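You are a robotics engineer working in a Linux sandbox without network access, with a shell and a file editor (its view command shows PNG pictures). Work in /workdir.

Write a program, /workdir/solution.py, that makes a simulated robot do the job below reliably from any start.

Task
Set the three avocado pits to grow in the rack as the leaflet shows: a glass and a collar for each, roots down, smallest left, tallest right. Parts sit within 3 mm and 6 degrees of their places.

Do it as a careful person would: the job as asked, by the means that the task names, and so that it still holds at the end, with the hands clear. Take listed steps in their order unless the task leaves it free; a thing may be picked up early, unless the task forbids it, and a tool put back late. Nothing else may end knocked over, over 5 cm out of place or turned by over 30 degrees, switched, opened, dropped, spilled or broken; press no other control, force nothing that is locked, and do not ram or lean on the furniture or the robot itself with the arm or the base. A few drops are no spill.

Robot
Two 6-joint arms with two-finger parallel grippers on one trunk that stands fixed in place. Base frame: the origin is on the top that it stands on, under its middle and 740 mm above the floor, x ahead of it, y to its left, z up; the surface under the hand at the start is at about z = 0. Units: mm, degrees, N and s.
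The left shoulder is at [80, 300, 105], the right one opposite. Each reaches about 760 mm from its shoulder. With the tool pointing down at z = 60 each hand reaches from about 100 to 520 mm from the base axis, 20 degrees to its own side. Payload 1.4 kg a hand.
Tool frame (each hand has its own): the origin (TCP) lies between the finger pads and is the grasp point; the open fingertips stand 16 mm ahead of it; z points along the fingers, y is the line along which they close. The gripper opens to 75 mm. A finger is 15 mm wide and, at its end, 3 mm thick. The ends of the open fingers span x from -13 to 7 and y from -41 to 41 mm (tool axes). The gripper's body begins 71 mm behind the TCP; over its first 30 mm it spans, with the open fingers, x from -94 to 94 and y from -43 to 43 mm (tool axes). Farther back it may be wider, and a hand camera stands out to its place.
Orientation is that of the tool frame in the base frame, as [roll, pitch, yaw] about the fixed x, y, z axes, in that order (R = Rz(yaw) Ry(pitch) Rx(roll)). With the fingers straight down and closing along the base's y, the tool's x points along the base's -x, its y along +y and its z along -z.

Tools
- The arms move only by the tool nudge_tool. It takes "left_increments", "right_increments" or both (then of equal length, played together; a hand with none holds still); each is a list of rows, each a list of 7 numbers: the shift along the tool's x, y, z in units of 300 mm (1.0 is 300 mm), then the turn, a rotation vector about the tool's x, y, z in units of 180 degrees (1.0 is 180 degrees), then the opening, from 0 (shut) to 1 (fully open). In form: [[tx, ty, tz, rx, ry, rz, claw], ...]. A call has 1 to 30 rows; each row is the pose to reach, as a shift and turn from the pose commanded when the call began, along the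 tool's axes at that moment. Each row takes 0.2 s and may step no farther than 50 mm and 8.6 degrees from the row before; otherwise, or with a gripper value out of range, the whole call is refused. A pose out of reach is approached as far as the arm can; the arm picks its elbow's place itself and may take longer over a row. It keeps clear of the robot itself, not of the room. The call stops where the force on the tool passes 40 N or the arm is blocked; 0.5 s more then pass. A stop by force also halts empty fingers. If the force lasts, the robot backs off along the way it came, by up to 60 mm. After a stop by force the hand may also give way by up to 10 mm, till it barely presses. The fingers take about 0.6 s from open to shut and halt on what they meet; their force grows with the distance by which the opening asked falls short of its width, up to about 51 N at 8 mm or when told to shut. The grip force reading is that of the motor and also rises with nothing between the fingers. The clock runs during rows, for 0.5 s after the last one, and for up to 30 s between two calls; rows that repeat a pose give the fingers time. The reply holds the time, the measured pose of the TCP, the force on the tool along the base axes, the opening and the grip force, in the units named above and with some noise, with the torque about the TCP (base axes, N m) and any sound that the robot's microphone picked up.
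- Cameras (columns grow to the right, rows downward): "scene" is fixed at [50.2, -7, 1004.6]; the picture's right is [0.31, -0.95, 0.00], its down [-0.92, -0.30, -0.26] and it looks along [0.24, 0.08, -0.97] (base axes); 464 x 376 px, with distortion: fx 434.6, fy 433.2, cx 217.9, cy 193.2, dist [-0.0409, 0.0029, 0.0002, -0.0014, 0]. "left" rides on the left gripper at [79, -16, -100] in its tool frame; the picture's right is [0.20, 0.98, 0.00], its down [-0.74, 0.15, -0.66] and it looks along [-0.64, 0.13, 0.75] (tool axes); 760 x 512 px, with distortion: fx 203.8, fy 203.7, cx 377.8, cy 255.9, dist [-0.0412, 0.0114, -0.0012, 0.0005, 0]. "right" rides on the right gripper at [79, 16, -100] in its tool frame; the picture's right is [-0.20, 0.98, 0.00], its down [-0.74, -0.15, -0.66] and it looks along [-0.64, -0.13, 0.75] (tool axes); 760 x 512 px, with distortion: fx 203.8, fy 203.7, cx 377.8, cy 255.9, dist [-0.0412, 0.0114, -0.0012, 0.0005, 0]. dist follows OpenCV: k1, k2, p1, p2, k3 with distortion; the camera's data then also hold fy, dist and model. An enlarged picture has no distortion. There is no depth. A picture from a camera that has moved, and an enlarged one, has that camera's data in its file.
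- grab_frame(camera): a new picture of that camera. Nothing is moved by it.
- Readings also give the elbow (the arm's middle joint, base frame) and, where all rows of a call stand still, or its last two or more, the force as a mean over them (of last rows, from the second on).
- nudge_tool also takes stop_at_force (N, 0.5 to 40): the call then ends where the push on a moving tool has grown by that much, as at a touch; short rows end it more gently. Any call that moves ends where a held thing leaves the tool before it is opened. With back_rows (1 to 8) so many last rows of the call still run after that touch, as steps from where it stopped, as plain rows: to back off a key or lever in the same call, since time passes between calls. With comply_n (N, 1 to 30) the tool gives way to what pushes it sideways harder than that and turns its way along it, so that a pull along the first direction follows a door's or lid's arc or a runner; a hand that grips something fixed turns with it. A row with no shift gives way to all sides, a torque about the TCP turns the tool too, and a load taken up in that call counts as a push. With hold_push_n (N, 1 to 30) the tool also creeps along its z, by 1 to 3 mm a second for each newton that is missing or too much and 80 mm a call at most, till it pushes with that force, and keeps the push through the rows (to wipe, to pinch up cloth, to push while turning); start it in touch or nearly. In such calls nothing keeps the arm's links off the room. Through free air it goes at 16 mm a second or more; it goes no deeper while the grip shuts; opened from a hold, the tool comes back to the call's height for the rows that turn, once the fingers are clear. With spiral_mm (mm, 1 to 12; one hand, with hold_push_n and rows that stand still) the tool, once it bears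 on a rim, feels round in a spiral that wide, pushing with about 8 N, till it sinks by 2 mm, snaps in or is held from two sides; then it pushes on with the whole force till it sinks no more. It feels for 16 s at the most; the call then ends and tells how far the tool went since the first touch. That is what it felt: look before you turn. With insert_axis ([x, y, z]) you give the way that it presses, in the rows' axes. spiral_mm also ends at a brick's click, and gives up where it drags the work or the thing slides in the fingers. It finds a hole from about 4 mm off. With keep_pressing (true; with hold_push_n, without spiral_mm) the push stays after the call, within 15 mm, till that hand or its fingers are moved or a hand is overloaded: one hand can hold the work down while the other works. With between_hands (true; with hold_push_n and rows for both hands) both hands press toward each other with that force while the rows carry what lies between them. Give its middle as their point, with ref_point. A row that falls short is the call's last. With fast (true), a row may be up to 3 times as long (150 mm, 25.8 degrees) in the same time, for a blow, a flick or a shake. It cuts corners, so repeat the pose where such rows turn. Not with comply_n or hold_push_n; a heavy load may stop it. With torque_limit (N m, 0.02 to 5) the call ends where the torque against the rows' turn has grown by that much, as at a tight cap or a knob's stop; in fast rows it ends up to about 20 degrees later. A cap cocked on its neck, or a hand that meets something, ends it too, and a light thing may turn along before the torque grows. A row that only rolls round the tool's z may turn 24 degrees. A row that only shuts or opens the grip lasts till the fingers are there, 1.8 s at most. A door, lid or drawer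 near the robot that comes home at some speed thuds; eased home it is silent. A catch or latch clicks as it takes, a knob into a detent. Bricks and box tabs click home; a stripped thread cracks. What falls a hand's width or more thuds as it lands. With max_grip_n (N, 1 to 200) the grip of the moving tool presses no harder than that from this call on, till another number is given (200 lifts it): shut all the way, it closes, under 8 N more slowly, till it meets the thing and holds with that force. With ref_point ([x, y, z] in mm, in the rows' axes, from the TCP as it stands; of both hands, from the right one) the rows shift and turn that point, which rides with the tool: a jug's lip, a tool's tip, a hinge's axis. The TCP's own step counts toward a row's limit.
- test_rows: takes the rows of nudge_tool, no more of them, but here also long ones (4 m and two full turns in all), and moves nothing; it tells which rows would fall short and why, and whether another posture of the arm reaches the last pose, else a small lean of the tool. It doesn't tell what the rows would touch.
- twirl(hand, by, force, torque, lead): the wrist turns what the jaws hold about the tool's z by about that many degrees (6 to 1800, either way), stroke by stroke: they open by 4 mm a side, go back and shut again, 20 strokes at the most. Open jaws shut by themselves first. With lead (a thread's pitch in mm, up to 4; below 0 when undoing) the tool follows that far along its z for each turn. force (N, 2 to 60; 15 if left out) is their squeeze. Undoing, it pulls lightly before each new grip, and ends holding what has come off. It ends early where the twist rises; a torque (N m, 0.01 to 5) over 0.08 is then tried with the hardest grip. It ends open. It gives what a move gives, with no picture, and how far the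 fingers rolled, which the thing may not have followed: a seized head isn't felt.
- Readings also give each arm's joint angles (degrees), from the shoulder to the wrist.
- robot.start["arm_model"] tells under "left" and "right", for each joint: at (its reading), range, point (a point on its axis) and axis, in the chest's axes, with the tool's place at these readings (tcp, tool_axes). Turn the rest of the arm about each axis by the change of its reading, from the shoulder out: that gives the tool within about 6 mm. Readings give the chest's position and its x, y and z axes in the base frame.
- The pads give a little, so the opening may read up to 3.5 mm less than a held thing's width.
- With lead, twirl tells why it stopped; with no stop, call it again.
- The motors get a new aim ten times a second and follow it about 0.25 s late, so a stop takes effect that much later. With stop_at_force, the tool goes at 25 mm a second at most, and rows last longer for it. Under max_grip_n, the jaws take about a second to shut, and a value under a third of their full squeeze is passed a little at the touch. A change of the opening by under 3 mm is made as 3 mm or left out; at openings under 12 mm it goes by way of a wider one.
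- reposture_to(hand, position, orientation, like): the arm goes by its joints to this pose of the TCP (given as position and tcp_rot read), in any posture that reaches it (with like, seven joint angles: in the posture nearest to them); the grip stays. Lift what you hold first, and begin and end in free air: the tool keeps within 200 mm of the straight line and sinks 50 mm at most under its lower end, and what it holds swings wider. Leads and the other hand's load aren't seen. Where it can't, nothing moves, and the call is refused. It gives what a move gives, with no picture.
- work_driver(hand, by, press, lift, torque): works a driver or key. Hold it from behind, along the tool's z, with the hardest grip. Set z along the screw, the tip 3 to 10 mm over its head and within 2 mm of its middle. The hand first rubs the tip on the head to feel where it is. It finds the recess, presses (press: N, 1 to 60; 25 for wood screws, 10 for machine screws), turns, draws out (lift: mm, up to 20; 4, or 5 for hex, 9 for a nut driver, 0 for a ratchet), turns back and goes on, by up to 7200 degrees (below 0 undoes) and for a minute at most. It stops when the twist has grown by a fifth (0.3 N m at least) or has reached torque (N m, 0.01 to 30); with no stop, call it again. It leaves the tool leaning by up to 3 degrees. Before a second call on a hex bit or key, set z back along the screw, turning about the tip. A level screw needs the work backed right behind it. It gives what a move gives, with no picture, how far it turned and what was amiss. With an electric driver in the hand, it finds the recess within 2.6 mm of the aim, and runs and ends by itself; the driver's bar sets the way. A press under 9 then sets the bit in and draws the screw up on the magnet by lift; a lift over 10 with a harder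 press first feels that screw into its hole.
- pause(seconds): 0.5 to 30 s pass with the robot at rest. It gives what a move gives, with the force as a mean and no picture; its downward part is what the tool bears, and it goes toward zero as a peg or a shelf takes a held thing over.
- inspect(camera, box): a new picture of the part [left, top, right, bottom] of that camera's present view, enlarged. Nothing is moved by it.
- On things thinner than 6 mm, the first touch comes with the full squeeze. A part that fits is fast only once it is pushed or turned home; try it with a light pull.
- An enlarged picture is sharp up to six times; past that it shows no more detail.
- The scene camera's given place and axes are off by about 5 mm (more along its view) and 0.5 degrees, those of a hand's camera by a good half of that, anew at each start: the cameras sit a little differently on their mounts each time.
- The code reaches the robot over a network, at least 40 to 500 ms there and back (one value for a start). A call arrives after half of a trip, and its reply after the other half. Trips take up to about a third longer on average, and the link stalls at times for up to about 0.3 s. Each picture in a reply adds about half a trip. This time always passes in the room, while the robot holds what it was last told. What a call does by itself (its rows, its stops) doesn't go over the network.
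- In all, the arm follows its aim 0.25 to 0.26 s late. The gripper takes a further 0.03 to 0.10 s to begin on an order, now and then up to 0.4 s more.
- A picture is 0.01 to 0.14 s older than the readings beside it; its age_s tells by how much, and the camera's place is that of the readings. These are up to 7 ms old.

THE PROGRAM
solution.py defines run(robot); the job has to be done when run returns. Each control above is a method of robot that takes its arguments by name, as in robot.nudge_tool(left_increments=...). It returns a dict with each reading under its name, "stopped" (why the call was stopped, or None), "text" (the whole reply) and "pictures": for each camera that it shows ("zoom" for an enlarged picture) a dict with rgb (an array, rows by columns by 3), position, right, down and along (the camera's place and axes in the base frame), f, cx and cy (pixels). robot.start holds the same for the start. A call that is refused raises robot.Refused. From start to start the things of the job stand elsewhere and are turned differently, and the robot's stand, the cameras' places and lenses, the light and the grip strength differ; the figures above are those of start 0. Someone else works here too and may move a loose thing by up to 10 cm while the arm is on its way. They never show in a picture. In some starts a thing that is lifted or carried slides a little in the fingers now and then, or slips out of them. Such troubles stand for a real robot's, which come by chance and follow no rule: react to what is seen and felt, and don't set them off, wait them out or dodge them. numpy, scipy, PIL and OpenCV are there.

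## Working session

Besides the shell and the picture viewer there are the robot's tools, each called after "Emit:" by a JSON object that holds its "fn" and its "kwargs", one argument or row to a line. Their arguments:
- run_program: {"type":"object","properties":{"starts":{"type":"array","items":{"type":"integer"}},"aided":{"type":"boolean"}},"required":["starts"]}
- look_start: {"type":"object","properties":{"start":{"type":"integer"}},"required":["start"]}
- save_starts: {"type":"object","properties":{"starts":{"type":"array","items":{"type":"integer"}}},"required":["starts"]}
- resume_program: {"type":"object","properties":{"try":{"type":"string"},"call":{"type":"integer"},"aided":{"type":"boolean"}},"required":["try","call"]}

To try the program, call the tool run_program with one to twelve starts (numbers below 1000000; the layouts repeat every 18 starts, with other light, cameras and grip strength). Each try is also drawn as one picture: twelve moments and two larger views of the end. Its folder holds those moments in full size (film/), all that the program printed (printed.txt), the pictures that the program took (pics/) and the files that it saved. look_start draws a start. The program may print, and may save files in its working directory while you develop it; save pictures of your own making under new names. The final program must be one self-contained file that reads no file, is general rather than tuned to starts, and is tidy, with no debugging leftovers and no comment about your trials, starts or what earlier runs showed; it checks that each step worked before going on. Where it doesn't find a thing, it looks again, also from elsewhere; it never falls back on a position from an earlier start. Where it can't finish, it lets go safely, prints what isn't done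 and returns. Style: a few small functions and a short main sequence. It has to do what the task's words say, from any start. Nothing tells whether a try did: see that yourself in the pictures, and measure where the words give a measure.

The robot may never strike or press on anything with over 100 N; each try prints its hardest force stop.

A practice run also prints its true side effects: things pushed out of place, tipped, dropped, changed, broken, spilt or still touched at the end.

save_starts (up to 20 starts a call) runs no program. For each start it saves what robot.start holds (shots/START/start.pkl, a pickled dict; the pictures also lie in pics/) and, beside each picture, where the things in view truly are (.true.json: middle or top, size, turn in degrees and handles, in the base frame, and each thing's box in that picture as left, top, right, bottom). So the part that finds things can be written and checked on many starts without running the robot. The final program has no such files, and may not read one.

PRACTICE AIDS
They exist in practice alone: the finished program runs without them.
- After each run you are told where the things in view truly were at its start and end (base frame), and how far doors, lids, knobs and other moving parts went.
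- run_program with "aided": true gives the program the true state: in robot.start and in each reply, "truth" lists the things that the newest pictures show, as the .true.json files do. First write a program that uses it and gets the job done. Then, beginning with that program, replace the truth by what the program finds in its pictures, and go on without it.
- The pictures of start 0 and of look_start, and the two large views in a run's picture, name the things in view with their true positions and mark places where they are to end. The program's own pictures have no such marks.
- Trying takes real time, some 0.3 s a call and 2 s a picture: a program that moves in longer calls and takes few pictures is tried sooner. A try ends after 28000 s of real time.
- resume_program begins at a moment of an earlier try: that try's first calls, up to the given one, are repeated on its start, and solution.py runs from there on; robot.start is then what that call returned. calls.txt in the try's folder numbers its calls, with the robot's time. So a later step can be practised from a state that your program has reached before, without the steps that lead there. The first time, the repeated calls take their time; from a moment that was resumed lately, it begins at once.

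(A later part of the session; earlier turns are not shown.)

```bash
        self.errors += gain @ offset
        self.covariance -= gain @ linked
        self.covariance = (self.covariance + self.covariance.T) / 2


def spread(distance, angle):
    return np.repeat([distance, angle], 3).astype(float)


def level_spread(distance, angle):
    """The spread of a pose that is free only along the table."""
    return np.array([distance, distance, 0, 0, 0, angle], float)


class Thing:
    """Something rigid that stands in the room, or rides on an arm or a thing."""

    def __init__(self, estimate, name, shape=None):
        self.estimate, self.name, self.shape = estimate, name, shape
        self.block = estimate.add(spread(0, 0))
        self.local = self.carrier = None
        self.freedom = spread(0, 0)

    @property
    def known(self):
        return self.local is not None

    def put(self, pose, freedom, carrier=None):
        """Start afresh from this pose; freedom is how far off it may be."""
        self.local = inverse(carrier.pose()) @ pose if carrier else pose
        self.carrier, self.freedom = carrier, freedom
        self.estimate.reset(self.block, freedom)

    def forget(self):
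        self.local = self.carrier = None

    def pose(self):
        origin = shift(self.local[:3, 3])
        error = from_twist(self.estimate.errors[self.block])
        local = origin @ error @ inverse(origin) @ self.local
        return self.carrier.pose() @ local if self.carrier else local

    def blocks(self):
        return np.r_[self.block, self.carrier.blocks()] if self.carrier else self.block

    def distance(self, points):
        return self.shape.distance(moved(inverse(self.pose()), points))


# --------------------------------------------------------------------- the arms

JOINT_LOW = np.array([-100, -88, 2, -88, 2, -118])
JOINT_HIGH = np.array([120, 118, 175, 88, 178, 118])
UPPER_ARM, FOREARM, WRIST = 264, (-60, 0, 245), 74
WRIST_TO_TOOL = np.array([44, 0, 166.3])
FULL_GAP = 75


def link_poses(side, joints):
    """Poses of the six links of an ideal arm on its base; the last is the tool."""
    q = np.moveaxis(joints, -1, 0)
    return list(accumulate([
        turn(Z, -side * q[0]),
        slide(X, 20) @ turn(Y, q[1]),
        slide(Z, UPPER_ARM) @ turn(Y, q[2]),
        shift(FOREARM) @ turn(Y, q[3]),
        slide(Z, WRIST) @ turn(X, side * (90 - q[4])),
        turn(Z, -side * q[5]) @ shift(WRIST_TO_TOOL)], np.matmul))


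def joints_for(side, tool):
    """Joint angles of an ideal arm for a tool pose on its base; nan out of reach."""
    x, y, z = np.moveaxis(moved(tool, [-WRIST_TO_TOOL])[..., 0, :], -1, 0)
    swing = np.arctan2(y, x)
    axes = turn(Z, -np.degrees(swing)) @ tool
    pitch = np.arctan2(axes[..., X, Z], axes[..., Z, Z]) % (2 * np.pi)
    yaw = np.arcsin(np.clip(axes[..., Y, Z], -1, 1))
    roll = np.arctan2(axes[..., Y, X], axes[..., Y, Y])
    out, up = np.hypot(x, y) - 20 - WRIST * np.sin(pitch), z - WRIST * np.cos(pitch)
    forearm = length(np.array(FOREARM))
    cosine = (out ** 2 + up ** 2 - UPPER_ARM ** 2 - forearm ** 2) / (2 * UPPER_ARM * forearm)
    bend = np.arccos(np.where(np.abs(cosine) < 0.97, cosine, np.nan))
    shoulder = np.arctan2(out, up) - np.arctan2(forearm * np.sin(bend),
                                                UPPER_ARM + forearm * np.cos(bend))
    elbow = bend - np.arctan2(FOREARM[X], FOREARM[Z])
    return np.degrees(np.stack([-side * swing, shoulder, elbow, pitch - shoulder - elbow,
                                np.pi / 2 + side * yaw, -side * roll], -1))


def gravity_torques(joints):
    """Roughly what the arm's own weight asks of each joint, in N m."""
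    q = np.radians(np.moveaxis(joints, -1, 0))
    pitch = q[1] + q[2] + q[3]
    wrist = (1 + 0.5 * np.sin(q[4])) * np.sin(pitch) - 0.2 * np.cos(pitch)
    elbow = wrist + 5 * np.sin(q[1] + q[2] - 0.24)
    return np.stack([0 * wrist, elbow + 8 * np.sin(q[1]), elbow, wrist,
                     -0.5 * np.cos(pitch) * np.cos(q[4]), 0 * wrist], -1)


def joint_margin(joints):
    """Degrees to the nearest joint limit; negative for what can't be reached."""
    margin = np.minimum(joints - JOINT_LOW, JOINT_HIGH - joints).min(-1)
    return np.nan_to_num(margin, nan=-99)


def hand_balls(side, gap):
    """Spheres that fill the fingers, the gripper and its camera, in the tool frame."""
    sections = [(14.5, -6, 1.6, 3), (9, -9, 2.2, 3), (2, -14, 3.2, 3), (-7, -20, 4.5, 3),
                (-18, -30, 6.5, 3), (-32, -50, 8.5, 4), (-52, -96, 11, 5)]
    balls = [ball_row((7.5 - size, sign * (gap / 2 + size), z),
                      (back + size, sign * (gap / 2 + size), z), size, count)
             for (z, back, size, count), sign in product(sections, (-1, 1))]
    balls += [ball_row((x, -34, -68), (x, 34, -68), 12, 4) for x in (-4, -44, -84)]
    balls += [ball_row((-44, 0, -100), (-44, 0, -168), 31, 3),
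              ball_row((0, -3 * side, -117), (54, -12 * side, -109), 6, 5),
              [(-82, 0, -92, 19), (81, -16 * side, -103, 19)]]
    return np.vstack(balls)


LINK_BALLS = [
    ball_row((0, 0, -60), (10, 0, 0), 48, 2),
    ball_row((0, 0, 70), (0, 0, 210), 38, 4),
    np.vstack([[(-15, 0, 5, 58)], ball_row((-60, 0, 60), (-60, 0, 245), 34, 6)]),
    ball_row((-62, 0, 15), (-62, 0, 72), 36, 2),
    np.zeros((0, 4))]


class Arm:
    """One arm: its readings, its last command, and the errors found in it."""

    PLAY = spread(0.45, 0.15)

    def __init__(self, estimate, name, start):
        self.estimate, self.name = estimate, name
        self.side = 1 if name == "left" else -1
        self.foot = shift(np.add(start["chest position"], (60, 300 * self.side, 0)))
        self.foot_errors = estimate.add(spread(3, 0.6))
        self.offsets = estimate.add([1, 1, 1, 2, 1.5, 2])
        self.sag = estimate.add([0, 0.08, 0.1, 0.5, 0.5, 0])
        self.gains = estimate.add([0.003] * 6)
        self.play = estimate.add(self.PLAY)
        self.held, self.gap = None, FULL_GAP
        self.read(start)
        self.command = self.reading

    def read(self, reply):
        reading = shift(reply[self.name + "_position"])
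        angles = reply[self.name + "_tcp_rot"]
        reading[:3, :3] = Rotation.from_euler("xyz", angles, degrees=True).as_matrix()
        self.reading = reading
        self.felt_gap = reply[self.name + "_finger_gap"]
        self.force = np.array(reply[self.name + "_contact_force"])

    @property
    def joints(self):
        return joints_for(self.side, inverse(self.foot) @ self.reading)

    def reading_at(self, joints):
        return self.foot @ link_poses(self.side, joints)[-1]

    def joint_errors(self, joints):
        errors = self.estimate.errors
        return (errors[self.offsets] + errors[self.sag] * gravity_torques(joints)
                + errors[self.gains] * joints)

    def true_foot(self):
        return self.foot @ from_twist(self.estimate.errors[self.foot_errors])

    def links(self, joints):
        """Where the links truly are at these joint readings."""
        foot = self.true_foot()
        poses = [foot @ link for link in link_poses(self.side, joints + self.joint_errors(joints))]
        poses[-1] = poses[-1] @ from_twist(self.estimate.errors[self.play])
        return poses

    def solve(self, tool):
        """The joint readings at which the tool truly has this pose."""
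        play = from_twist(self.estimate.errors[self.play])
        ideal = joints_for(self.side, inverse(self.true_foot()) @ tool @ inverse(play))
        return ideal - self.joint_errors(ideal - self.joint_errors(ideal))

    def pose(self):
        return self.links(self.joints)[-1]

    def blocks(self):
        return np.r_[self.foot_errors, self.offsets, self.sag, self.gains, self.play]

    def balls(self, joints, gap, first_link=0):
        """Centres and radii of the spheres that fill the arm in the room."""
        groups = (LINK_BALLS + [hand_balls(self.side, gap)])[first_link:]
        links = self.links(joints)[first_link:]
        centres = [moved(link, group[:, :3]) for link, group in zip(links, groups)]
        return np.concatenate(centres, -2), np.vstack(groups)[:, 3]


E
cat > src/40_pic.py <<'E'
# --------------------------------------------------------------------- pictures

def given_pose(data):
    pose = shift(data["position"])
    axes = np.array([data["right"], data["down"], data["along"]]).T
    pose[:3, :3] = Rotation.from_matrix(axes).as_matrix()
    return pose


def grey_balance(rgb):
    """Channel gains that make the commonest bright colour, the table's, grey."""
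    pixels = cv2.blur(rgb.astype(np.float32), (5, 5))[::4, ::4].reshape(-1, 3) + 1
    pixels = pixels[(pixels.min(1) >= np.median(pixels.min(1))) & (pixels.max(1) < 250)]
    return 1 / np.median(pixels / pixels.mean(1, keepdims=True), axis=0)


def chroma(rgb):
    return -np.diff(rgb, axis=-1) / (rgb.sum(-1, keepdims=True) + 20)


class Picture:
    """A picture in balanced colours, with the lens of the camera that took it."""

    def __init__(self, data, camera, balance):
        self.camera = camera
        self.rgb = (data["rgb"] * balance).astype(np.float32)
        self.size = np.array(self.rgb.shape[1::-1])
        self.focal = np.array([data["f"], data.get("fy", data["f"])])
        self.centre = np.array([data["cx"], data["cy"]])
        self.distortion = data.get("dist", np.zeros(5))

    def project(self, points):
        """Pixels of points that are given in the camera's frame."""
        slopes = np.clip(points[..., :2] / np.maximum(points[..., 2:], 1e-3), -4, 4)
        x, y = np.moveaxis(slopes, -1, 0)
        k1, k2, p1, p2, k3 = self.distortion
        r2 = x * x + y * y
        radial = 1 + r2 * (k1 + r2 * (k2 + r2 * k3))
        bent = [x * radial + 2 * p1 * x * y + p2 * (r2 + 2 * x * x),
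                y * radial + 2 * p2 * x * y + p1 * (r2 + 2 * y * y)]
        return np.stack(bent, -1) * self.focal + self.centre

    def contains(self, pixels, border=3):
        return ((pixels >= border) & (pixels < self.size - border)).all(-1)

    def sample(self, pixels):
        grid = pixels.astype(np.float32)
        return cv2.remap(self.rgb, grid, None, cv2.INTER_LINEAR, borderMode=cv2.BORDER_REPLICATE)


def ray_hits(distance, starts, directions, lengths):
    """Which of these rays enter the shape that has this distance function."""
    travelled, hit = np.full(len(starts), 1.5), np.zeros(len(starts), bool)
    for _ in range(22):
        free = distance(starts + directions * np.minimum(travelled, lengths)[:, None])
        hit |= free < -0.7
        travelled += np.maximum(free, 0) + 1.5
    return hit


def visible_edges(shape, seen_pose, picture, hidden):
    """The edges of a shape that show at this pose in the camera's frame."""
    edges = shape.edges
    to_eye = inverse(seen_pose)[:3, 3] - edges.points
    facing = np.einsum("nki,ni->nk", edges.normals, to_eye) > 0
    outline = facing[:, 0] != facing[:, 1]
    chosen = np.flatnonzero(outline | (edges.creases & facing[:, 0]))
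    seen = moved(seen_pose, edges.points[chosen])
    rays = to_eye[chosen]
    covered = ray_hits(shape.distance, edges.points[chosen], unit(rays), length(rays))
    on_itself = ray_hits(shape.distance, edges.points[chosen], -unit(rays), 300)
    inner = on_itself | ~outline[chosen]
    keep = (picture.contains(picture.project(seen)) & ~covered & ~hidden(seen)
            & (edges.creases[chosen] | ~inner))
    return Edges(*(column[chosen[keep]] for column in edges[:4]), inner[keep])


def edge_lines(picture, edges, seen_pose):
    """Pixels of the edges, their outward normals, and their motion with the pose."""
    def pixels_at(points, pose=seen_pose):
        return picture.project(moved(pose, points))
    pixels = pixels_at(edges.points)
    normals = unit(pixels_at(edges.points + 0.1 * edges.tangents) - pixels)[:, ::-1] * (1, -1)
    outward = pixels_at(edges.points + 0.1 * edges.normals.sum(1)) - pixels
    normals *= np.where((outward * normals).sum(1) < 0, -1, 1)[:, None]
    probes = pixels_at(edges.points, seen_pose @ from_twist(0.01 * np.eye(6)))
    return pixels, normals, ((probes - pixels) * normals).sum(-1).T / 0.01


def edge_evidence(picture, edges, pixels, normals, reach):
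    """Offsets along each normal, and how much each looks like that edge."""
    pitch = max(0.5, reach / 30)
    offsets = np.arange(-reach - 3, reach + 3.1, pitch)
    lines = pixels[:, None] + normals[:, None] * offsets[:, None]
    along = normals[:, None, ::-1] * (1, -1)
    rgb = np.mean([picture.sample(lines + along * k) for k in (-3, -1.5, 0, 1.5, 3)], 0)
    rgb = ndimage.gaussian_filter1d(rgb, 0.6 / pitch, 1, mode="nearest")
    slope = length(np.gradient(rgb, axis=1)) / (rgb.mean((1, 2))[:, None] + 20)
    span = max(1, round(2.5 / pitch))
    local = ndimage.uniform_filter1d(slope ** 3, 2 * span + 1, 1) * (2 * span + 1)
    peak = slope ** 3 / (local + 1e-9)
    strangeness = length(chroma(rgb) - edges.colours[:, None, :2])
    inside, outside = np.roll(strangeness, span, 1), np.roll(strangeness, -span, 1)
    tolerance, least_step = edges.colours[:, 2:3], edges.colours[:, 3:4]
    outline = np.maximum(outside - inside, 0) / least_step * (inside < tolerance)
    crease = np.cbrt(local * pitch) / pitch / 0.06
    strength = np.where(edges.creases[:, None], crease, outline) ** 4
    return offsets[span:-span], (peak * strength / (1 + strength))[:, span:-span]


def match_edges(evidence, offsets, expected, width):
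    """For each edge, the offset near the expected one and the trust in it."""
    weights = evidence * np.exp(-0.5 * ((offsets - expected[:, None]) / width) ** 2)
    total = weights.sum(1) + 1e-9
    return weights @ offsets / total, total / (total + 0.3)


# offset: twist from the expected pose. noise: its covariance. share: how much of
# the outline that should show was found. count: how many pieces that outline has.
Fit = namedtuple("Fit", "offset noise share count")
NO_FIT = Fit(np.zeros(6), np.eye(6), 0.0, 0)


def fit_outline(picture, shape, seen_pose, prior, hidden):
    """Pull a shape onto the edges in the picture, from coarse to fine."""
    stiffness, offset, reach = np.linalg.inv(prior), np.zeros(6), None
    for _ in range(4):
        pose = seen_pose @ from_twist(offset)
        edges = visible_edges(shape, pose, picture, hidden)
        if np.sum(~edges.creases) < 12:
            return NO_FIT
        pixels, normals, jacobian = edge_lines(picture, edges, pose)
        doubt = np.sqrt(np.einsum("ni,ij,nj->n", jacobian, prior, jacobian))
        reach = np.clip(reach / 3 if reach else 2.5 * np.percentile(doubt, 80), 4, 150)
        offsets, evidence = edge_evidence(picture, edges, pixels, normals, reach)
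        if reach > 10:
            evidence[edges.creases] = 0
        step = np.zeros(6)
        for width in np.geomspace(reach / 2, max(reach / 8, 1.3), 14):
            found, trust = match_edges(evidence, offsets, jacobian @ step, width)
            weighted = jacobian.T * trust / width ** 2
            information = weighted @ jacobian
            step = np.linalg.solve(information + stiffness, weighted @ found - stiffness @ offset)
        offset = twist_between(seen_pose, pose @ from_twist(step))
    slack = max(1.3, 0.6 * picture.focal[0] / pose[Z, 3])
    trust = match_edges(evidence, offsets, jacobian @ step, slack)[1][~edges.creases]
    noise = np.linalg.inv(information + 1e-4 * np.eye(6))
    return Fit(offset, noise, np.mean(trust > 0.4), len(trust))


E
cat > dev/build.py <<'E'
import glob,sys
src=''.join(open(f).read() for f in sorted(glob.glob('/workdir/src/*.py'))).rstrip()+'\n'
open('/workdir/dev/sol.py','w').write(src)
if len(sys.argv)>1:
    extra=''.join('\n\n'+open(f'/workdir/dev/{a}.py').read() for a in sys.argv[1:] if a!='final')
    open('/workdir/solution.py','w').write(src+extra)
E
python3 dev/build.py
cat > dev/t1.py <<'E'
import pickle,sys,time,json
from sol import *
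from tile import tile
np.set_printoptions(precision=2,suppress=True,linewidth=190)
SH=dict(rack=rack_shape(),glass=glass_shape(),collar=collar_shape(),split=pit_shape(-47.5,22.3),budding=pit_shape(-63.5,44.3),leafy=pit_shape(-82.5,74,True))
def replay(s,cb=None,verbose=False):
    st=pickle.load(open(f'shots/{s}/start.pkl','rb'));L=pickle.load(open(f'runs/006_start{s}/log.pkl','rb'))
    E=Estimate();arms={h:Arm(E,h,st) for h in('left','right')};cams={};M={};bias={}
    for c in('scene','left','right'):
        cams[c]=Thing(E,c);T=given_pose(st['pictures'][c])
        if c=='scene': cams[c].put(T,spread(6,.5))
        else:
            a=arms[c];M[c]=inverse(a.reading)@T;M[c][:3,3]=(78.7,-16.3*a.side,-100);bias[c]=shift((a.reading@M[c]-T)[:3,3]);cams[c].put(a.pose()@M[c],spread(3,.25),a)
    bal={c:grey_balance(st['pictures'][c]['rgb']) for c in cams}
    things=[]
    for t in json.load(open(f'shots/{s}/pics/000_scene.true.json'))['things']:
        for k in SH:
            if k in t['name']:
                th=Thing(E,k,SH[k]);things.append(th)
                if 'avoc' in t['name']:
                    if s: things.pop();continue
                    yaw=dict(leafy=-101.4,budding=-58.2,split=-86.7)[k];off=dict(leafy=-6.7,budding=9.6,split=12.6)[k]
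                    th.put(shift(t['centre'][:2]+[17.5])@turn(Z,yaw)@turn(Y,90)@slide(Z,off),np.array([2,2,.5,3,3,3]))
                else: th.put(shift(t['centre'][:2]+[0])@turn(Z,t['yaw']),level_spread(.4 if k=='rack' else 3,.4)+(0 if k=='rack' else spread(.3,.3)))
                th.t0=th.pose()
    for n,l in enumerate(L):
        if l['tag']: continue
        c=l['cam'];pic=Picture(l['pic'],cams[c],bal[c])
        for a in arms.values(): a.read(l['r'])
        if c!='scene':
            arms[c].reading=bias[c]@given_pose(l['pic'])@inverse(M[c])
            if 'dist' in l['pic']: E.reset(arms[c].play,Arm.PLAY)
        for th in things:
            if th.name!='rack' and 'dist' in l['pic']: continue
            def hidden(P):
                C=cams[c].pose();W=moved(C,P);rays=C[:3,3]-W;h=np.zeros(len(P),bool)
                for o in things:
                    if o is not th: h|=ray_hits(o.distance,W,unit(rays),length(rays))
                for a in arms.values():
                    ce,r=a.balls(a.joints,a.felt_gap);ce=moved(inverse(C),ce);k=length(ce)>45;ce,r=ce[k],r[k]
                    t=np.clip(unit(P)@ce.T,0,length(P)[:,None]);h|=(length(t[...,None]*unit(P)[:,None]-ce)<r+4).any(1)
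                return h
            rel=lambda:inverse(cams[c].pose())@th.pose()
            if not pic.contains(pic.project(rel()[:3,3]),-50): continue
            t0=time.time();J=E.jacobian(rel,np.union1d(cams[c].blocks(),th.blocks()))
            f=fit_outline(pic,th.shape,rel(),2*E.spread_of(J)+np.diag(spread(.7,.5)**2),hidden)
            N=f.noise+np.diag(spread(.15,.1)**2);su=E.surprise(J,f.offset,N)
            if cb: cb(n,c,pic,th,rel()@from_twist(f.offset),f,hidden)
            if verbose and f.count and (th.name=='rack' and 'dist' in l['pic'] and n%4<2 or f.share<.6 or su>25): print(n,c,th.name,f.offset,np.sqrt(np.diag(f.noise))[:5],'share %.2f n %d chi %.0f t %.2f'%(f.share,f.count,su,time.time()-t0))
            if f.share>.6 and su<40 and (th.name=='rack' or n>25): E.update(J,f.offset,N)
    if verbose:
        for h,a in arms.items(): print(h,*[E.errors[b] for b in(a.foot_errors,a.offsets,a.sag,cams[h].block)],E.errors[a.gains]*100)
        for th in things: print(th.name,th.pose()[:3,3]-th.t0[:3,3],round(tilt(th.pose()),1))
    return arms,cams,things
if __name__=='__main__':
    for s in(0,17): replay(s,verbose=True)
E
python3 dev/t1.py
```

```text
0 scene rack [-0.66 -5.46  0.31 -0.02 -0.58  0.03] [1.24 0.46 3.34 0.4  0.68] share 0.92 n 150 chi 1 t 0.11
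5 left rack [  4.13 -15.09   5.6   -1.    -1.11  -0.64] [0.25 0.4  0.36 0.3  0.26] share 0.99 n 296 chi 2 t 0.12
8 left rack [-0.15 -1.57  0.35 -1.15  0.01  0.09] [0.32 0.1  0.28 0.11 0.1 ] share 0.94 n 172 chi 45 t 0.11
9 left rack [ 0.97  2.6  -0.79  0.31  0.24  0.19] [0.26 0.6  0.37 0.46 0.28] share 0.97 n 278 chi 4 t 0.11
25 left rack [ 0.75  0.76 -0.82  0.08 -0.12  0.39] [0.57 0.87 0.43 0.28 0.2 ] share 0.84 n 320 chi 1 t 0.11
26 left collar [ 2.26 -2.23 -1.62  0.23  0.39  0.01] [0.82 0.71 0.72 0.44 0.38] share 0.57 n 72 chi 7 t 0.08
29 left rack [ 0.33  0.26 -0.32  0.1  -0.11  0.09] [0.45 0.88 0.52 0.56 0.3 ] share 0.94 n 269 chi 0 t 0.11
33 left rack [0.04 0.61 0.21 0.14 0.06 0.28] [0.22 0.44 0.24 0.22 0.21] share 0.95 n 348 chi 2 t 0.12
37 left rack [-0.59  0.17 -0.05  0.38  0.21 -0.13] [0.46 0.41 0.66 0.36 0.41] share 1.00 n 144 chi 2 t 0.11
41 left rack [-1.49 -0.3   0.12  0.09  0.05 -0.19] [0.32 0.6  0.42 0.49 0.28] share 0.98 n 228 chi 4 t 0.11
44 left collar [ 0.43 -0.29 -0.07  0.31  0.64  0.01] [1.14 0.67 1.17 0.62 0.54] share 0.47 n 85 chi 5 t 0.08
45 left rack [ 0.04  0.26 -0.66  0.1  -0.17  0.1 ] [0.35 0.66 0.38 0.48 0.27] share 0.97 n 244 chi 1 t 0.11
46 left budding [ 0.1   0.04 -0.12 -0.01  0.02  0.07] [ 6.52 10.82  8.9   8.89  5.45] share 0.59 n 90 chi 0 t 0.08
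49 left rack [-0.48 -0.1  -0.32 -0.01 -0.07 -0.06] [0.3  0.36 0.44 0.31 0.3 ] share 1.00 n 148 chi 1 t 0.11
53 left rack [-0.12 -0.03 -0.32  0.11 -0.23  0.03] [0.33 0.37 0.47 0.29 0.22] share 1.00 n 257 chi 2 t 0.11
54 left budding [ 0.1  -0.1   0.17  0.08 -0.06  0.02] [4.48 5.6  3.39 7.48 6.08] share 0.57 n 143 chi 0 t 0.08
57 left rack [ 0.57  0.45 -0.24  0.03 -0.05  0.27] [0.52 0.84 0.4  0.3  0.2 ] share 0.83 n 314 chi 1 t 0.12
60 left collar [ 0.92 -0.29 -0.77  0.37  0.18 -0.  ] [0.99 0.75 1.03 0.55 0.63] share 0.52 n 62 chi 3 t 0.08
61 right rack [-0.18 12.91  0.61  3.03 -0.5  -2.08] [0.33 0.27 0.48 0.25 0.3 ] share 0.97 n 154 chi 3 t 0.12
65 right rack [-2.93  2.81 -2.32 -0.4   0.37  0.26] [0.51 0.39 0.71 0.34 0.4 ] share 1.00 n 145 chi 3 t 0.12
66 right collar [-0.29 -1.02 -0.03  0.05 -0.06  0.04] [30.53 20.04 30.61  4.32  1.58] share 0.45 n 40 chi 0 t 0.08
68 right collar [-0.42 -0.46  1.    0.12 -0.01  0.  ] [60.68 34.19 44.07  4.54 15.66] share 0.17 n 35 chi 2 t 0.08
81 right rack [-0.5   0.54  0.83 -0.23 -0.06 -0.02] [0.26 0.31 0.38 0.27 0.26] share 0.95 n 175 chi 3 t 0.12
84 right collar [-0.22  0.1  -0.09  0.14 -0.02 -0.02] [17.21 13.93 12.12  3.39  2.09] share 0.41 n 41 chi 0 t 0.08
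84 right collar [ 0.66  0.52 -0.09  0.   -0.01 -0.02] [75.99 16.95 36.68 13.63  4.68] share 0.43 n 23 chi 0 t 0.08
85 right rack [ 0.57  0.27 -0.87 -0.05  0.01 -0.16] [0.41 0.29 0.52 0.24 0.22] share 0.91 n 217 chi 2 t 0.12
86 right glass [ 9.64 -0.36 -0.55  0.01  0.02 -0.14] [33.33 17.37 31.38 10.11 16.29] share 0.27 n 45 chi 8 t 0.07
86 right glass [-4.21  0.83 -2.59  0.11 -0.65  0.08] [3.61 3.2  5.6  3.03 3.21] share 1.00 n 122 chi 95 t 0.07
88 right collar [-0.17 -0.29  0.55 -0.1   0.15  0.02] [57.93  7.88 25.3   8.52  7.88] share 0.10 n 42 chi 2 t 0.08
88 right collar [-0.58  0.85 -0.71 -0.27  0.02 -0.04] [8.45 7.95 3.47 0.94 0.94] share 0.38 n 39 chi 6 t 0.08
88 right glass [-1.04  2.7   2.56  0.07  0.11  0.18] [6.58 4.68 2.82 3.29 4.22] share 0.87 n 87 chi 41 t 0.07
88 right collar [ 0.5   0.43 -1.51  0.01  0.28 -0.02] [12.46  1.97  3.39  1.06  0.99] share 0.41 n 68 chi 7 t 0.08
89 right rack [ 0.35 -0.2  -0.7  -0.17  0.09 -0.14] [0.22 0.39 0.31 0.3  0.22] share 1.00 n 290 chi 2 t 0.12
90 right collar [-0.06 -0.02 -0.07 -0.33  0.1  -0.03] [5.24 4.33 3.46 1.12 1.08] share 0.47 n 77 chi 0 t 0.08
92 right collar [ 0.02  0.12 -2.04 -0.26 -1.49 -0.01] [1.56 0.37 1.75 0.72 0.7 ] share 0.49 n 88 chi 20 t 0.08
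93 right rack [ 0.5  -0.39 -0.85 -0.18 -0.18 -0.04] [0.38 0.38 0.57 0.31 0.34] share 0.88 n 182 chi 1 t 0.11
96 right collar [-0.32 -0.07  0.7   0.05  0.35  0.  ] [56.74  3.36 29.71  3.23  3.81] share 0.00 n 22 chi 3 t 0.07
96 right collar [-0.11  0.34 -0.7  -0.43  0.29 -0.04] [6.6  5.13 3.36 0.96 0.95] share 0.37 n 78 chi 4 t 0.08
96 right glass [-1.83  1.51 -2.99 -0.28 -0.36  0.17] [3.25 2.16 1.29 2.22 3.42] share 1.00 n 122 chi 64 t 0.07
96 right collar [ 0.56 -0.01 -1.28 -0.24  0.38 -0.04] [11.1   2.61  4.03  1.05  1.05] share 0.55 n 71 chi 6 t 0.07
97 right rack [ 0.17  0.05  0.4  -0.05  0.06 -0.07] [0.31 0.22 0.42 0.19 0.29] share 1.00 n 190 chi 1 t 0.11
100 right collar [-0.64 -0.01  0.34 -0.   -0.06 -0.02] [18.61 16.18 52.14  8.18  7.5 ] share 0.31 n 16 chi 6 t 0.07
101 right rack [-0.61 -0.23 -0.55 -0.54 -0.05  0.03] [0.23 0.38 0.32 0.32 0.23] share 1.00 n 239 chi 4 t 0.11
102 right collar [ 0.12  0.34 -0.76 -0.44 -0.05 -0.01] [8.52 4.45 6.8  3.16 4.67] share 0.17 n 52 chi 3 t 0.08
104 right collar [-0.35 -0.06  0.44  0.   -0.03 -0.  ] [59.5  52.8  60.85 52.05 17.2 ] share 0.17 n 12 chi 0 t 0.07
105 right rack [ 0.76 -0.81 -0.26 -0.11 -0.14 -0.21] [0.25 0.32 0.37 0.28 0.27] share 0.96 n 204 chi 3 t 0.11
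106 right collar [-0.23  0.04 -0.34  0.13 -0.26 -0.01] [3.62 2.3  2.72 0.96 0.92] share 0.52 n 71 chi 1 t 0.08
106 right collar [ 0.08 -0.26 -0.35  0.01  0.11  0.01] [44.66 19.02 28.2   4.34  3.95] share 0.21 n 43 chi 1 t 0.07
109 right rack [-0.67 -0.53 -0.48 -0.3  -0.01  0.05] [0.32 0.5  0.43 0.33 0.31] share 1.00 n 246 chi 2 t 0.11
110 right collar [-0.12  0.04 -0.38 -0.29  0.14 -0.01] [4.98 2.89 2.92 1.11 1.06] share 0.49 n 76 chi 1 t 0.08
110 right collar [ 0.45 -0.27 -1.48 -0.06  0.3  -0.02] [8.39 3.02 3.82 1.16 1.14] share 0.47 n 78 chi 9 t 0.08
113 right rack [-0.87  0.9  -0.71 -0.3  -0.11  0.24] [0.35 0.36 0.53 0.31 0.34] share 1.00 n 154 chi 7 t 0.11
left [ 5.78 -0.63 -1.27 -0.   -0.54  0.07] [-0.18  0.11  0.35  1.53 -0.22  0.59] [ 0.    0.01 -0.01  0.26  0.61  0.  ] [ 2.69 -0.75 -4.65  0.04  0.11  0.02] [-0.13  0.06 -0.13 -0.1  -0.19 -0.04]
right [ 4.08  0.29 -0.47 -0.49 -0.91  0.  ] [ 0.1   0.23  0.12  0.64 -0.01 -1.73] [0.   0.03 0.03 0.21 0.12 0.  ] [ 1.97 -1.78 -2.09  0.15  0.2  -0.03] [ 0.29 -0.01  0.04  0.01 -0.07 -0.1 ]
rack [-0.29 -0.19  0.  ] 0.0
glass [ 0.26  1.46 -0.3 ] 0.6
collar [0.1  0.48 0.47] 0.9
glass [0. 0. 0.] 0.0
collar [-0.33  0.67 -0.12] 0.1
glass [3.27 7.99 0.82] 0.1
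collar [0.52 0.67 0.02] 0.0
split [-0.27  0.04  0.26] 88.3
budding [ 0.44 -0.04  0.09] 90.5
leafy [ 0.79  0.71 -0.4 ] 90.8
0 scene rack [-7.57  3.78 -0.73 -0.34 -0.04  0.11] [1.77 1.41 2.62 0.48 0.47] share 0.98 n 219 chi 1 t 0.09
5 left rack [ 5.93  2.82  9.91  2.55 -0.35  0.64] [0.52 0.22 0.5  0.23 0.19] share 0.90 n 193 chi 7 t 0.10
6 left rack [ 0.74  2.97 -0.68  1.82 -0.18 -0.08] [0.24 0.09 0.23 0.1  0.09] share 0.91 n 185 chi 98 t 0.10
8 left collar [-3.35  0.86  0.05  0.07  0.5  -0.04] [9.47 2.06 7.96 2.15 2.36] share 0.26 n 38 chi 1 t 0.06
9 left rack [ -3.02 -10.43  -6.76  -1.08   0.43  -0.44] [0.76 0.33 0.43 0.22 0.15] share 0.99 n 202 chi 12 t 0.10
10 left collar [ 0.39 -1.09 -0.23 -0.07 -0.03  0.08] [5.14 3.26 4.4  1.06 0.73] share 0.42 n 36 chi 0 t 0.06
25 left rack [ 0.47 -1.76  0.41 -0.2  -0.13  0.15] [0.83 0.34 0.59 0.31 0.21] share 0.90 n 171 chi 2 t 0.09
28 left glass [-6.09  0.31 -1.48 -0.53 -0.23  0.12] [0.34 0.54 0.89 0.63 0.4 ] share 1.00 n 120 chi 161 t 0.06
29 left rack [-1.3   3.87 -0.2   1.49  0.07  0.49] [0.52 0.29 0.45 0.25 0.17] share 0.95 n 156 chi 29 t 0.10
30 left glass [-2.48  0.04 -1.06 -0.74 -0.62  0.04] [ 3.91  5.74 13.6   3.61  2.38] share 0.72 n 67 chi 36 t 0.06
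32 left glass [-1.9   4.62  2.09  0.5  -0.54  0.27] [0.98 0.98 2.37 1.12 1.07] share 0.98 n 100 chi 95 t 0.06
32 left collar [-11.96   0.51   0.71   0.09   0.13  -0.04] [26.85  2.08 26.93  6.19  5.38] share 0.43 n 28 chi 14 t 0.06
33 left rack [-1.03  0.87  0.05 -0.06  0.22 -0.08] [0.8  0.34 0.34 0.3  0.17] share 0.83 n 185 chi 2 t 0.09
34 left glass [-3.74 -0.41 -1.47 -0.63  0.03  0.01] [0.36 0.4  0.44 0.96 0.75] share 1.00 n 122 chi 123 t 0.06
36 left collar [-0.93 -0.64 -3.49  0.21  0.05 -0.04] [0.47 0.27 1.01 0.75 0.7 ] share 0.85 n 82 chi 27 t 0.06
37 left rack [-0.47 -1.1  -0.82 -0.35  0.16 -0.27] [1.02 0.25 0.75 0.27 0.24] share 0.97 n 157 chi 3 t 0.09
38 left glass [-2.42 -0.59 -2.08 -0.27 -0.42  0.08] [1.4  0.99 2.44 0.96 1.22] share 1.00 n 120 chi 78 t 0.06
38 left glass [-0.37  3.23 -0.01 -0.87  0.19 -0.02] [2.88 1.01 9.29 0.96 2.41] share 0.39 n 120 chi 34 t 0.06
40 left rack [-0.1   2.78 -0.2   1.77 -0.23 -0.12] [0.14 0.11 0.2  0.1  0.12] share 0.88 n 177 chi 138 t 0.10
40 left glass [-0.01  2.55  1.66  0.14 -0.39 -0.03] [2.03 0.67 3.88 0.54 1.79] share 0.97 n 99 chi 37 t 0.06
41 left rack [-1.46  1.11 -0.58 -0.13  0.04  0.02] [0.48 0.17 0.39 0.18 0.15] share 0.95 n 154 chi 8 t 0.09
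44 left glass [-4.16 -0.68 -1.41 -0.76  0.25  0.29] [0.29 0.69 0.99 0.71 0.28] share 1.00 n 120 chi 148 t 0.06
45 left rack [ 0.01  0.35 -0.71 -0.13  0.08  0.1 ] [0.65 0.29 0.47 0.28 0.19] share 0.88 n 171 chi 1 t 0.09
46 left collar [-0.03  0.14 -0.16  0.16  0.66 -0.07] [0.4  4.03 4.6  1.31 1.1 ] share 0.57 n 46 chi 1 t 0.06
48 left glass [-4.41  0.17 -0.99 -0.45  0.09  0.18] [0.3  0.78 2.04 0.59 0.25] share 1.00 n 120 chi 167 t 0.06
48 left collar [-0.02 -0.36 -0.49  0.01  0.57 -0.04] [1.94 0.58 1.98 0.78 0.73] share 0.44 n 110 chi 3 t 0.06
49 left rack [ 0.98 -2.23 -0.77 -0.54  0.04 -0.31] [1.16 0.58 0.4  0.42 0.17] share 0.68 n 196 chi 7 t 0.09
50 left glass [-0.91 -1.21 -1.25  0.1   0.26  0.08] [0.41 0.81 0.7  3.03 0.61] share 0.48 n 122 chi 14 t 0.06
50 left collar [ 1.09  0.9  -0.39  0.14 -0.19  0.03] [1.6  0.73 0.73 0.37 0.38] share 0.54 n 78 chi 2 t 0.06
53 left rack [-0.08 -0.69 -0.48  0.17  0.07 -0.21] [0.34 0.37 0.49 0.31 0.19] share 0.89 n 200 chi 2 t 0.09
54 left glass [-3.86 -0.15 -1.62 -0.04  0.02  0.61] [0.24 0.59 2.01 0.52 0.24] share 0.95 n 101 chi 154 t 0.06
54 left collar [ 0.34 -0.24 -0.62 -0.13  0.55 -0.01] [1.35 0.3  1.25 0.68 0.67] share 0.49 n 91 chi 2 t 0.06
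56 left rack [ 0.81  3.06 -1.2   1.48 -0.52 -0.22] [0.2  0.13 0.24 0.11 0.1 ] share 0.76 n 197 chi 114 t 0.09
57 left rack [ 0.17 -0.82 -0.29 -0.51 -0.14  0.  ] [0.48 0.24 0.49 0.24 0.2 ] share 0.92 n 153 chi 3 t 0.09
60 left glass [-1.36 -0.01 -1.42  0.03  0.3  -0.1 ] [0.54 0.76 1.62 3.96 0.59] share 0.45 n 122 chi 26 t 0.06
60 left collar [ 0.94  0.76 -0.1   0.22 -0.19  0.02] [1.69 0.7  0.83 0.42 0.42] share 0.51 n 78 chi 2 t 0.06
61 right rack [-2.62  1.03  4.2  -2.36  1.15 -2.31] [0.84 0.37 0.98 0.34 0.3 ] share 0.98 n 141 chi 2 t 0.10
62 right glass [-3.39  2.01 -1.72  0.51 -0.08  0.27] [1.49 4.18 6.38 2.88 1.07] share 1.00 n 120 chi 86 t 0.06
62 right collar [-0.9  -0.4  -1.73  0.88  0.32 -0.04] [0.28 1.76 1.94 0.79 0.83] share 0.52 n 90 chi 11 t 0.06
62 right collar [ 0.06  0.43 -0.08 -0.07  0.21 -0.01] [30.81 10.66 31.01  4.22  3.35] share 0.09 n 33 chi 1 t 0.06
64 right glass [-3.56  1.6  -1.31  0.57 -0.02  0.27] [1.98 2.71 6.23 1.69 1.15] share 0.99 n 120 chi 100 t 0.06
64 right glass [ 0.84  1.28 -2.86 -0.35 -0.09  0.1 ] [0.4  4.57 6.45 2.78 0.27] share 0.97 n 120 chi 38 t 0.06
64 right collar [-4.86 -0.79  0.27  0.14  0.03  0.  ] [7.89 0.73 6.76 1.64 1.25] share 0.55 n 53 chi 2 t 0.06
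65 right rack [ 0.74  1.48  0.86  0.55  0.28 -0.01] [0.23 0.13 0.3  0.12 0.22] share 1.00 n 148 chi 4 t 0.10
66 right glass [-3.68  1.27 -0.67  0.5   0.04  0.24] [0.94 0.91 3.68 0.97 0.78] share 0.97 n 120 chi 105 t 0.06
68 right glass [-3.32  1.72 -1.57  0.49 -0.03  0.2 ] [2.1  2.16 4.55 2.16 1.99] share 1.00 n 120 chi 116 t 0.06
68 right collar [-5.06 -1.43  0.28  0.07 -0.07  0.02] [52.07  7.33 39.83  9.52 10.07] share 0.21 n 29 chi 3 t 0.06
81 right rack [ 4.1   2.6  -0.66 -0.38 -0.06 -0.17] [0.55 0.32 0.55 0.28 0.21] share 0.99 n 158 chi 9 t 0.09
82 right glass [-3.75  1.48 -0.5   0.19  0.14  0.25] [0.72 3.39 4.25 4.01 0.68] share 1.00 n 102 chi 89 t 0.06
82 right collar [-2.53  0.17  0.41 -0.11  0.49 -0.01] [32.7   7.55 16.91  2.32  2.36] share 0.34 n 50 chi 1 t 0.06
84 right rack [-0.48  1.92  0.04  1.09  0.31 -0.01] [0.24 0.11 0.23 0.11 0.1 ] share 0.85 n 184 chi 54 t 0.10
84 right glass [-3.43  2.24 -0.98  0.39  0.22  0.29] [0.98 2.08 2.96 3.06 1.37] share 1.00 n 122 chi 73 t 0.06
84 right collar [-2.25 -0.16  1.03 -0.82  0.83  0.01] [6.08 0.58 3.05 0.96 0.96] share 0.37 n 68 chi 3 t 0.06
85 right rack [ 1.29 -0.69 -1.79 -0.37 -0.15 -0.07] [0.85 0.34 1.01 0.31 0.29] share 1.00 n 151 chi 3 t 0.09
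86 right glass [-3.6   1.64 -1.18  0.69  0.02  0.12] [0.45 1.57 2.34 1.   0.36] share 0.98 n 120 chi 113 t 0.06
86 right collar [-0.22 -0.94  0.2  -1.43 -0.33 -0.03] [0.25 1.47 1.87 0.68 0.73] share 0.53 n 86 chi 7 t 0.06
86 right collar [ 0.03  1.22 -1.19  0.31 -0.89 -0.02] [2.73 0.61 2.26 0.84 0.66] share 0.46 n 61 chi 12 t 0.06
88 right glass [-2.89  1.35 -1.66  0.46 -0.15  0.08] [1.23 0.75 2.15 0.75 1.08] share 0.99 n 120 chi 87 t 0.06
88 right collar [-4.08 -1.01  0.14  0.19 -0.16  0.01] [6.58 1.49 5.16 1.2  1.36] share 0.57 n 56 chi 2 t 0.06
89 right rack [ 1.29  0.06  0.82  0.07 -0.07 -0.3 ] [0.61 0.28 0.74 0.25 0.3 ] share 0.90 n 194 chi 3 t 0.09
90 right glass [-4.27  1.52 -1.21  0.57  0.1   0.27] [0.59 2.3  3.75 1.69 0.54] share 1.00 n 120 chi 143 t 0.06
92 right glass [-3.54  1.65 -0.93  0.32  0.1   0.17] [0.99 2.2  3.15 2.88 1.17] share 1.00 n 120 chi 106 t 0.06
92 right collar [ 0.21 -1.71  1.17  0.55  0.19 -0.01] [0.23 2.28 2.34 0.78 0.79] share 0.53 n 66 chi 43 t 0.06
92 right collar [-0.56  0.87 -0.38  0.39 -0.32 -0.01] [2.55 0.55 1.63 0.68 0.65] share 0.44 n 72 chi 3 t 0.06
92 right collar [ 0.48 -1.08 -0.15  0.03  0.04  0.02] [80.95  6.08 48.43  8.52 16.64] share 0.11 n 38 chi 0 t 0.06
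93 right rack [-0.32 -0.28  0.19 -0.14  0.07  0.07] [0.68 0.22 0.5  0.21 0.17] share 0.98 n 158 chi 0 t 0.09
94 right glass [-3.85  1.09  0.04  0.03  0.    0.1 ] [0.61 5.6  4.39 4.47 0.55] share 0.97 n 96 chi 124 t 0.06
94 right collar [ 0.06  0.28 -0.64  0.46 -0.22  0.05] [0.43 3.82 2.71 0.61 0.95] share 0.35 n 48 chi 4 t 0.06
94 right collar [-0.29  1.38 -0.42  0.4  -0.29 -0.  ] [3.41 0.54 1.72 0.58 0.57] share 0.45 n 77 chi 9 t 0.06
94 right collar [-0.2   1.17 -0.19 -0.14  0.51 -0.01] [41.65  9.95 18.81  1.61  2.07] share 0.20 n 49 chi 2 t 0.06
96 right glass [-3.34  1.8  -1.44  0.51  0.09  0.2 ] [1.66 1.64 3.21 1.8  1.73] share 1.00 n 120 chi 123 t 0.06
97 right rack [ 0.33  0.28  0.02 -0.09  0.23 -0.19] [0.28 0.3  0.37 0.23 0.2 ] share 1.00 n 214 chi 2 t 0.09
98 right glass [-2.94  2.05 -1.54  0.66 -0.07 -0.02] [1.04 0.77 0.9  0.87 1.05] share 0.97 n 105 chi 111 t 0.06
100 right glass [-3.47  1.57 -1.63  0.77 -0.29  0.22] [0.89 0.74 2.01 0.86 0.82] share 1.00 n 120 chi 145 t 0.06
101 right rack [ 1.27  1.66 -0.01  1.45 -0.14  0.11] [0.67 0.33 0.76 0.29 0.25] share 0.91 n 152 chi 23 t 0.09
102 right glass [-4.57  0.89 -0.93  0.84  0.19  0.21] [0.26 3.3  5.69 2.16 0.25] share 1.00 n 120 chi 188 t 0.06
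102 right collar [ 0.11  0.21 -0.15 -0.06 -0.01  0.02] [ 8.24 38.93 45.61  7.81  6.68] share 0.25 n 20 chi 0 t 0.06
104 right glass [-4.22  1.27 -0.84  0.6   0.15  0.24] [0.48 2.01 3.51 1.58 0.51] share 0.99 n 120 chi 153 t 0.06
104 right collar [-1.06  0.19  0.33 -0.1   0.17 -0.01] [76.21 15.88 62.22  9.9   9.15] share 0.44 n 16 chi 1 t 0.06
105 right rack [-0.75 -0.73 -0.3  -0.09  0.04  0.13] [0.55 0.42 0.84 0.38 0.46] share 0.91 n 147 chi 1 t 0.09
106 right glass [-3.34  1.81 -1.46  0.69 -0.26  0.18] [2.69 2.5  6.63 1.49 1.61] share 1.00 n 120 chi 112 t 0.06
108 right glass [-3.8   1.93 -1.52  0.57  0.23  0.2 ] [1.3  1.81 2.83 2.26 1.62] share 0.98 n 122 chi 152 t 0.06
109 right rack [-0.71 -0.19 -0.06 -0.1   0.31  0.06] [0.46 0.18 0.51 0.18 0.26] share 0.98 n 148 chi 1 t 0.09
112 right glass [-2.71  1.96 -0.33 -0.05 -0.1   0.19] [2.73 2.69 3.19 3.84 4.23] share 0.97 n 78 chi 79 t 0.06
112 right collar [ 0.53  0.25 -0.39 -0.43  0.37  0.  ] [4.8  0.83 2.86 1.15 1.06] share 0.57 n 72 chi 2 t 0.06
113 right rack [-0.55 -0.02 -0.06  0.17  0.17  0.06] [0.23 0.19 0.27 0.19 0.17] share 0.99 n 222 chi 1 t 0.09
114 right glass [-3.38  1.83 -1.33  0.28 -0.03  0.16] [1.35 1.95 3.12 3.14 2.15] share 0.95 n 122 chi 121 t 0.06
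114 right collar [ 0.13  0.37 -0.13 -0.66  0.68  0.01] [4.77 0.41 2.42 0.97 0.9 ] share 0.42 n 77 chi 2 t 0.06
116 right glass [-2.3   1.9  -0.58  0.2  -0.06  0.18] [2.62 2.1  4.62 2.32 2.8 ] share 0.94 n 115 chi 68 t 0.06
left [12.3   2.2  -3.22  0.13 -0.8   0.05] [-0.05  0.55 -0.31  3.29 -0.63 -0.64] [0.   0.02 0.06 0.44 0.26 0.  ] [-4.98  3.13  0.66  0.2  -0.35 -0.05] [-0.1  -0.04 -0.14 -0.08 -0.23 -0.06]
right [ 4.26  1.95 -3.48  0.12 -0.89  0.05] [ 0.07 -0.37  0.12  0.89  0.19 -2.95] [0.   0.08 0.06 0.2  0.38 0.  ] [-2.14 -0.75  1.63 -0.01 -0.05 -0.06] [ 0.07  0.03  0.   -0.02 -0.12 -0.06]
rack [-0.35 -0.21  0.  ] 0.0
glass [ 4.31 -1.03  1.12] 0.6
collar [-0.64  0.57  0.66] 0.3
glass [ 0.7   4.39 -0.63] 1.0
collar [-0.71  1.13 -0.11] 0.0
glass [ 1.08  3.9  -0.31] 0.4
collar [-0.32  3.56  0.04] 0.0
```

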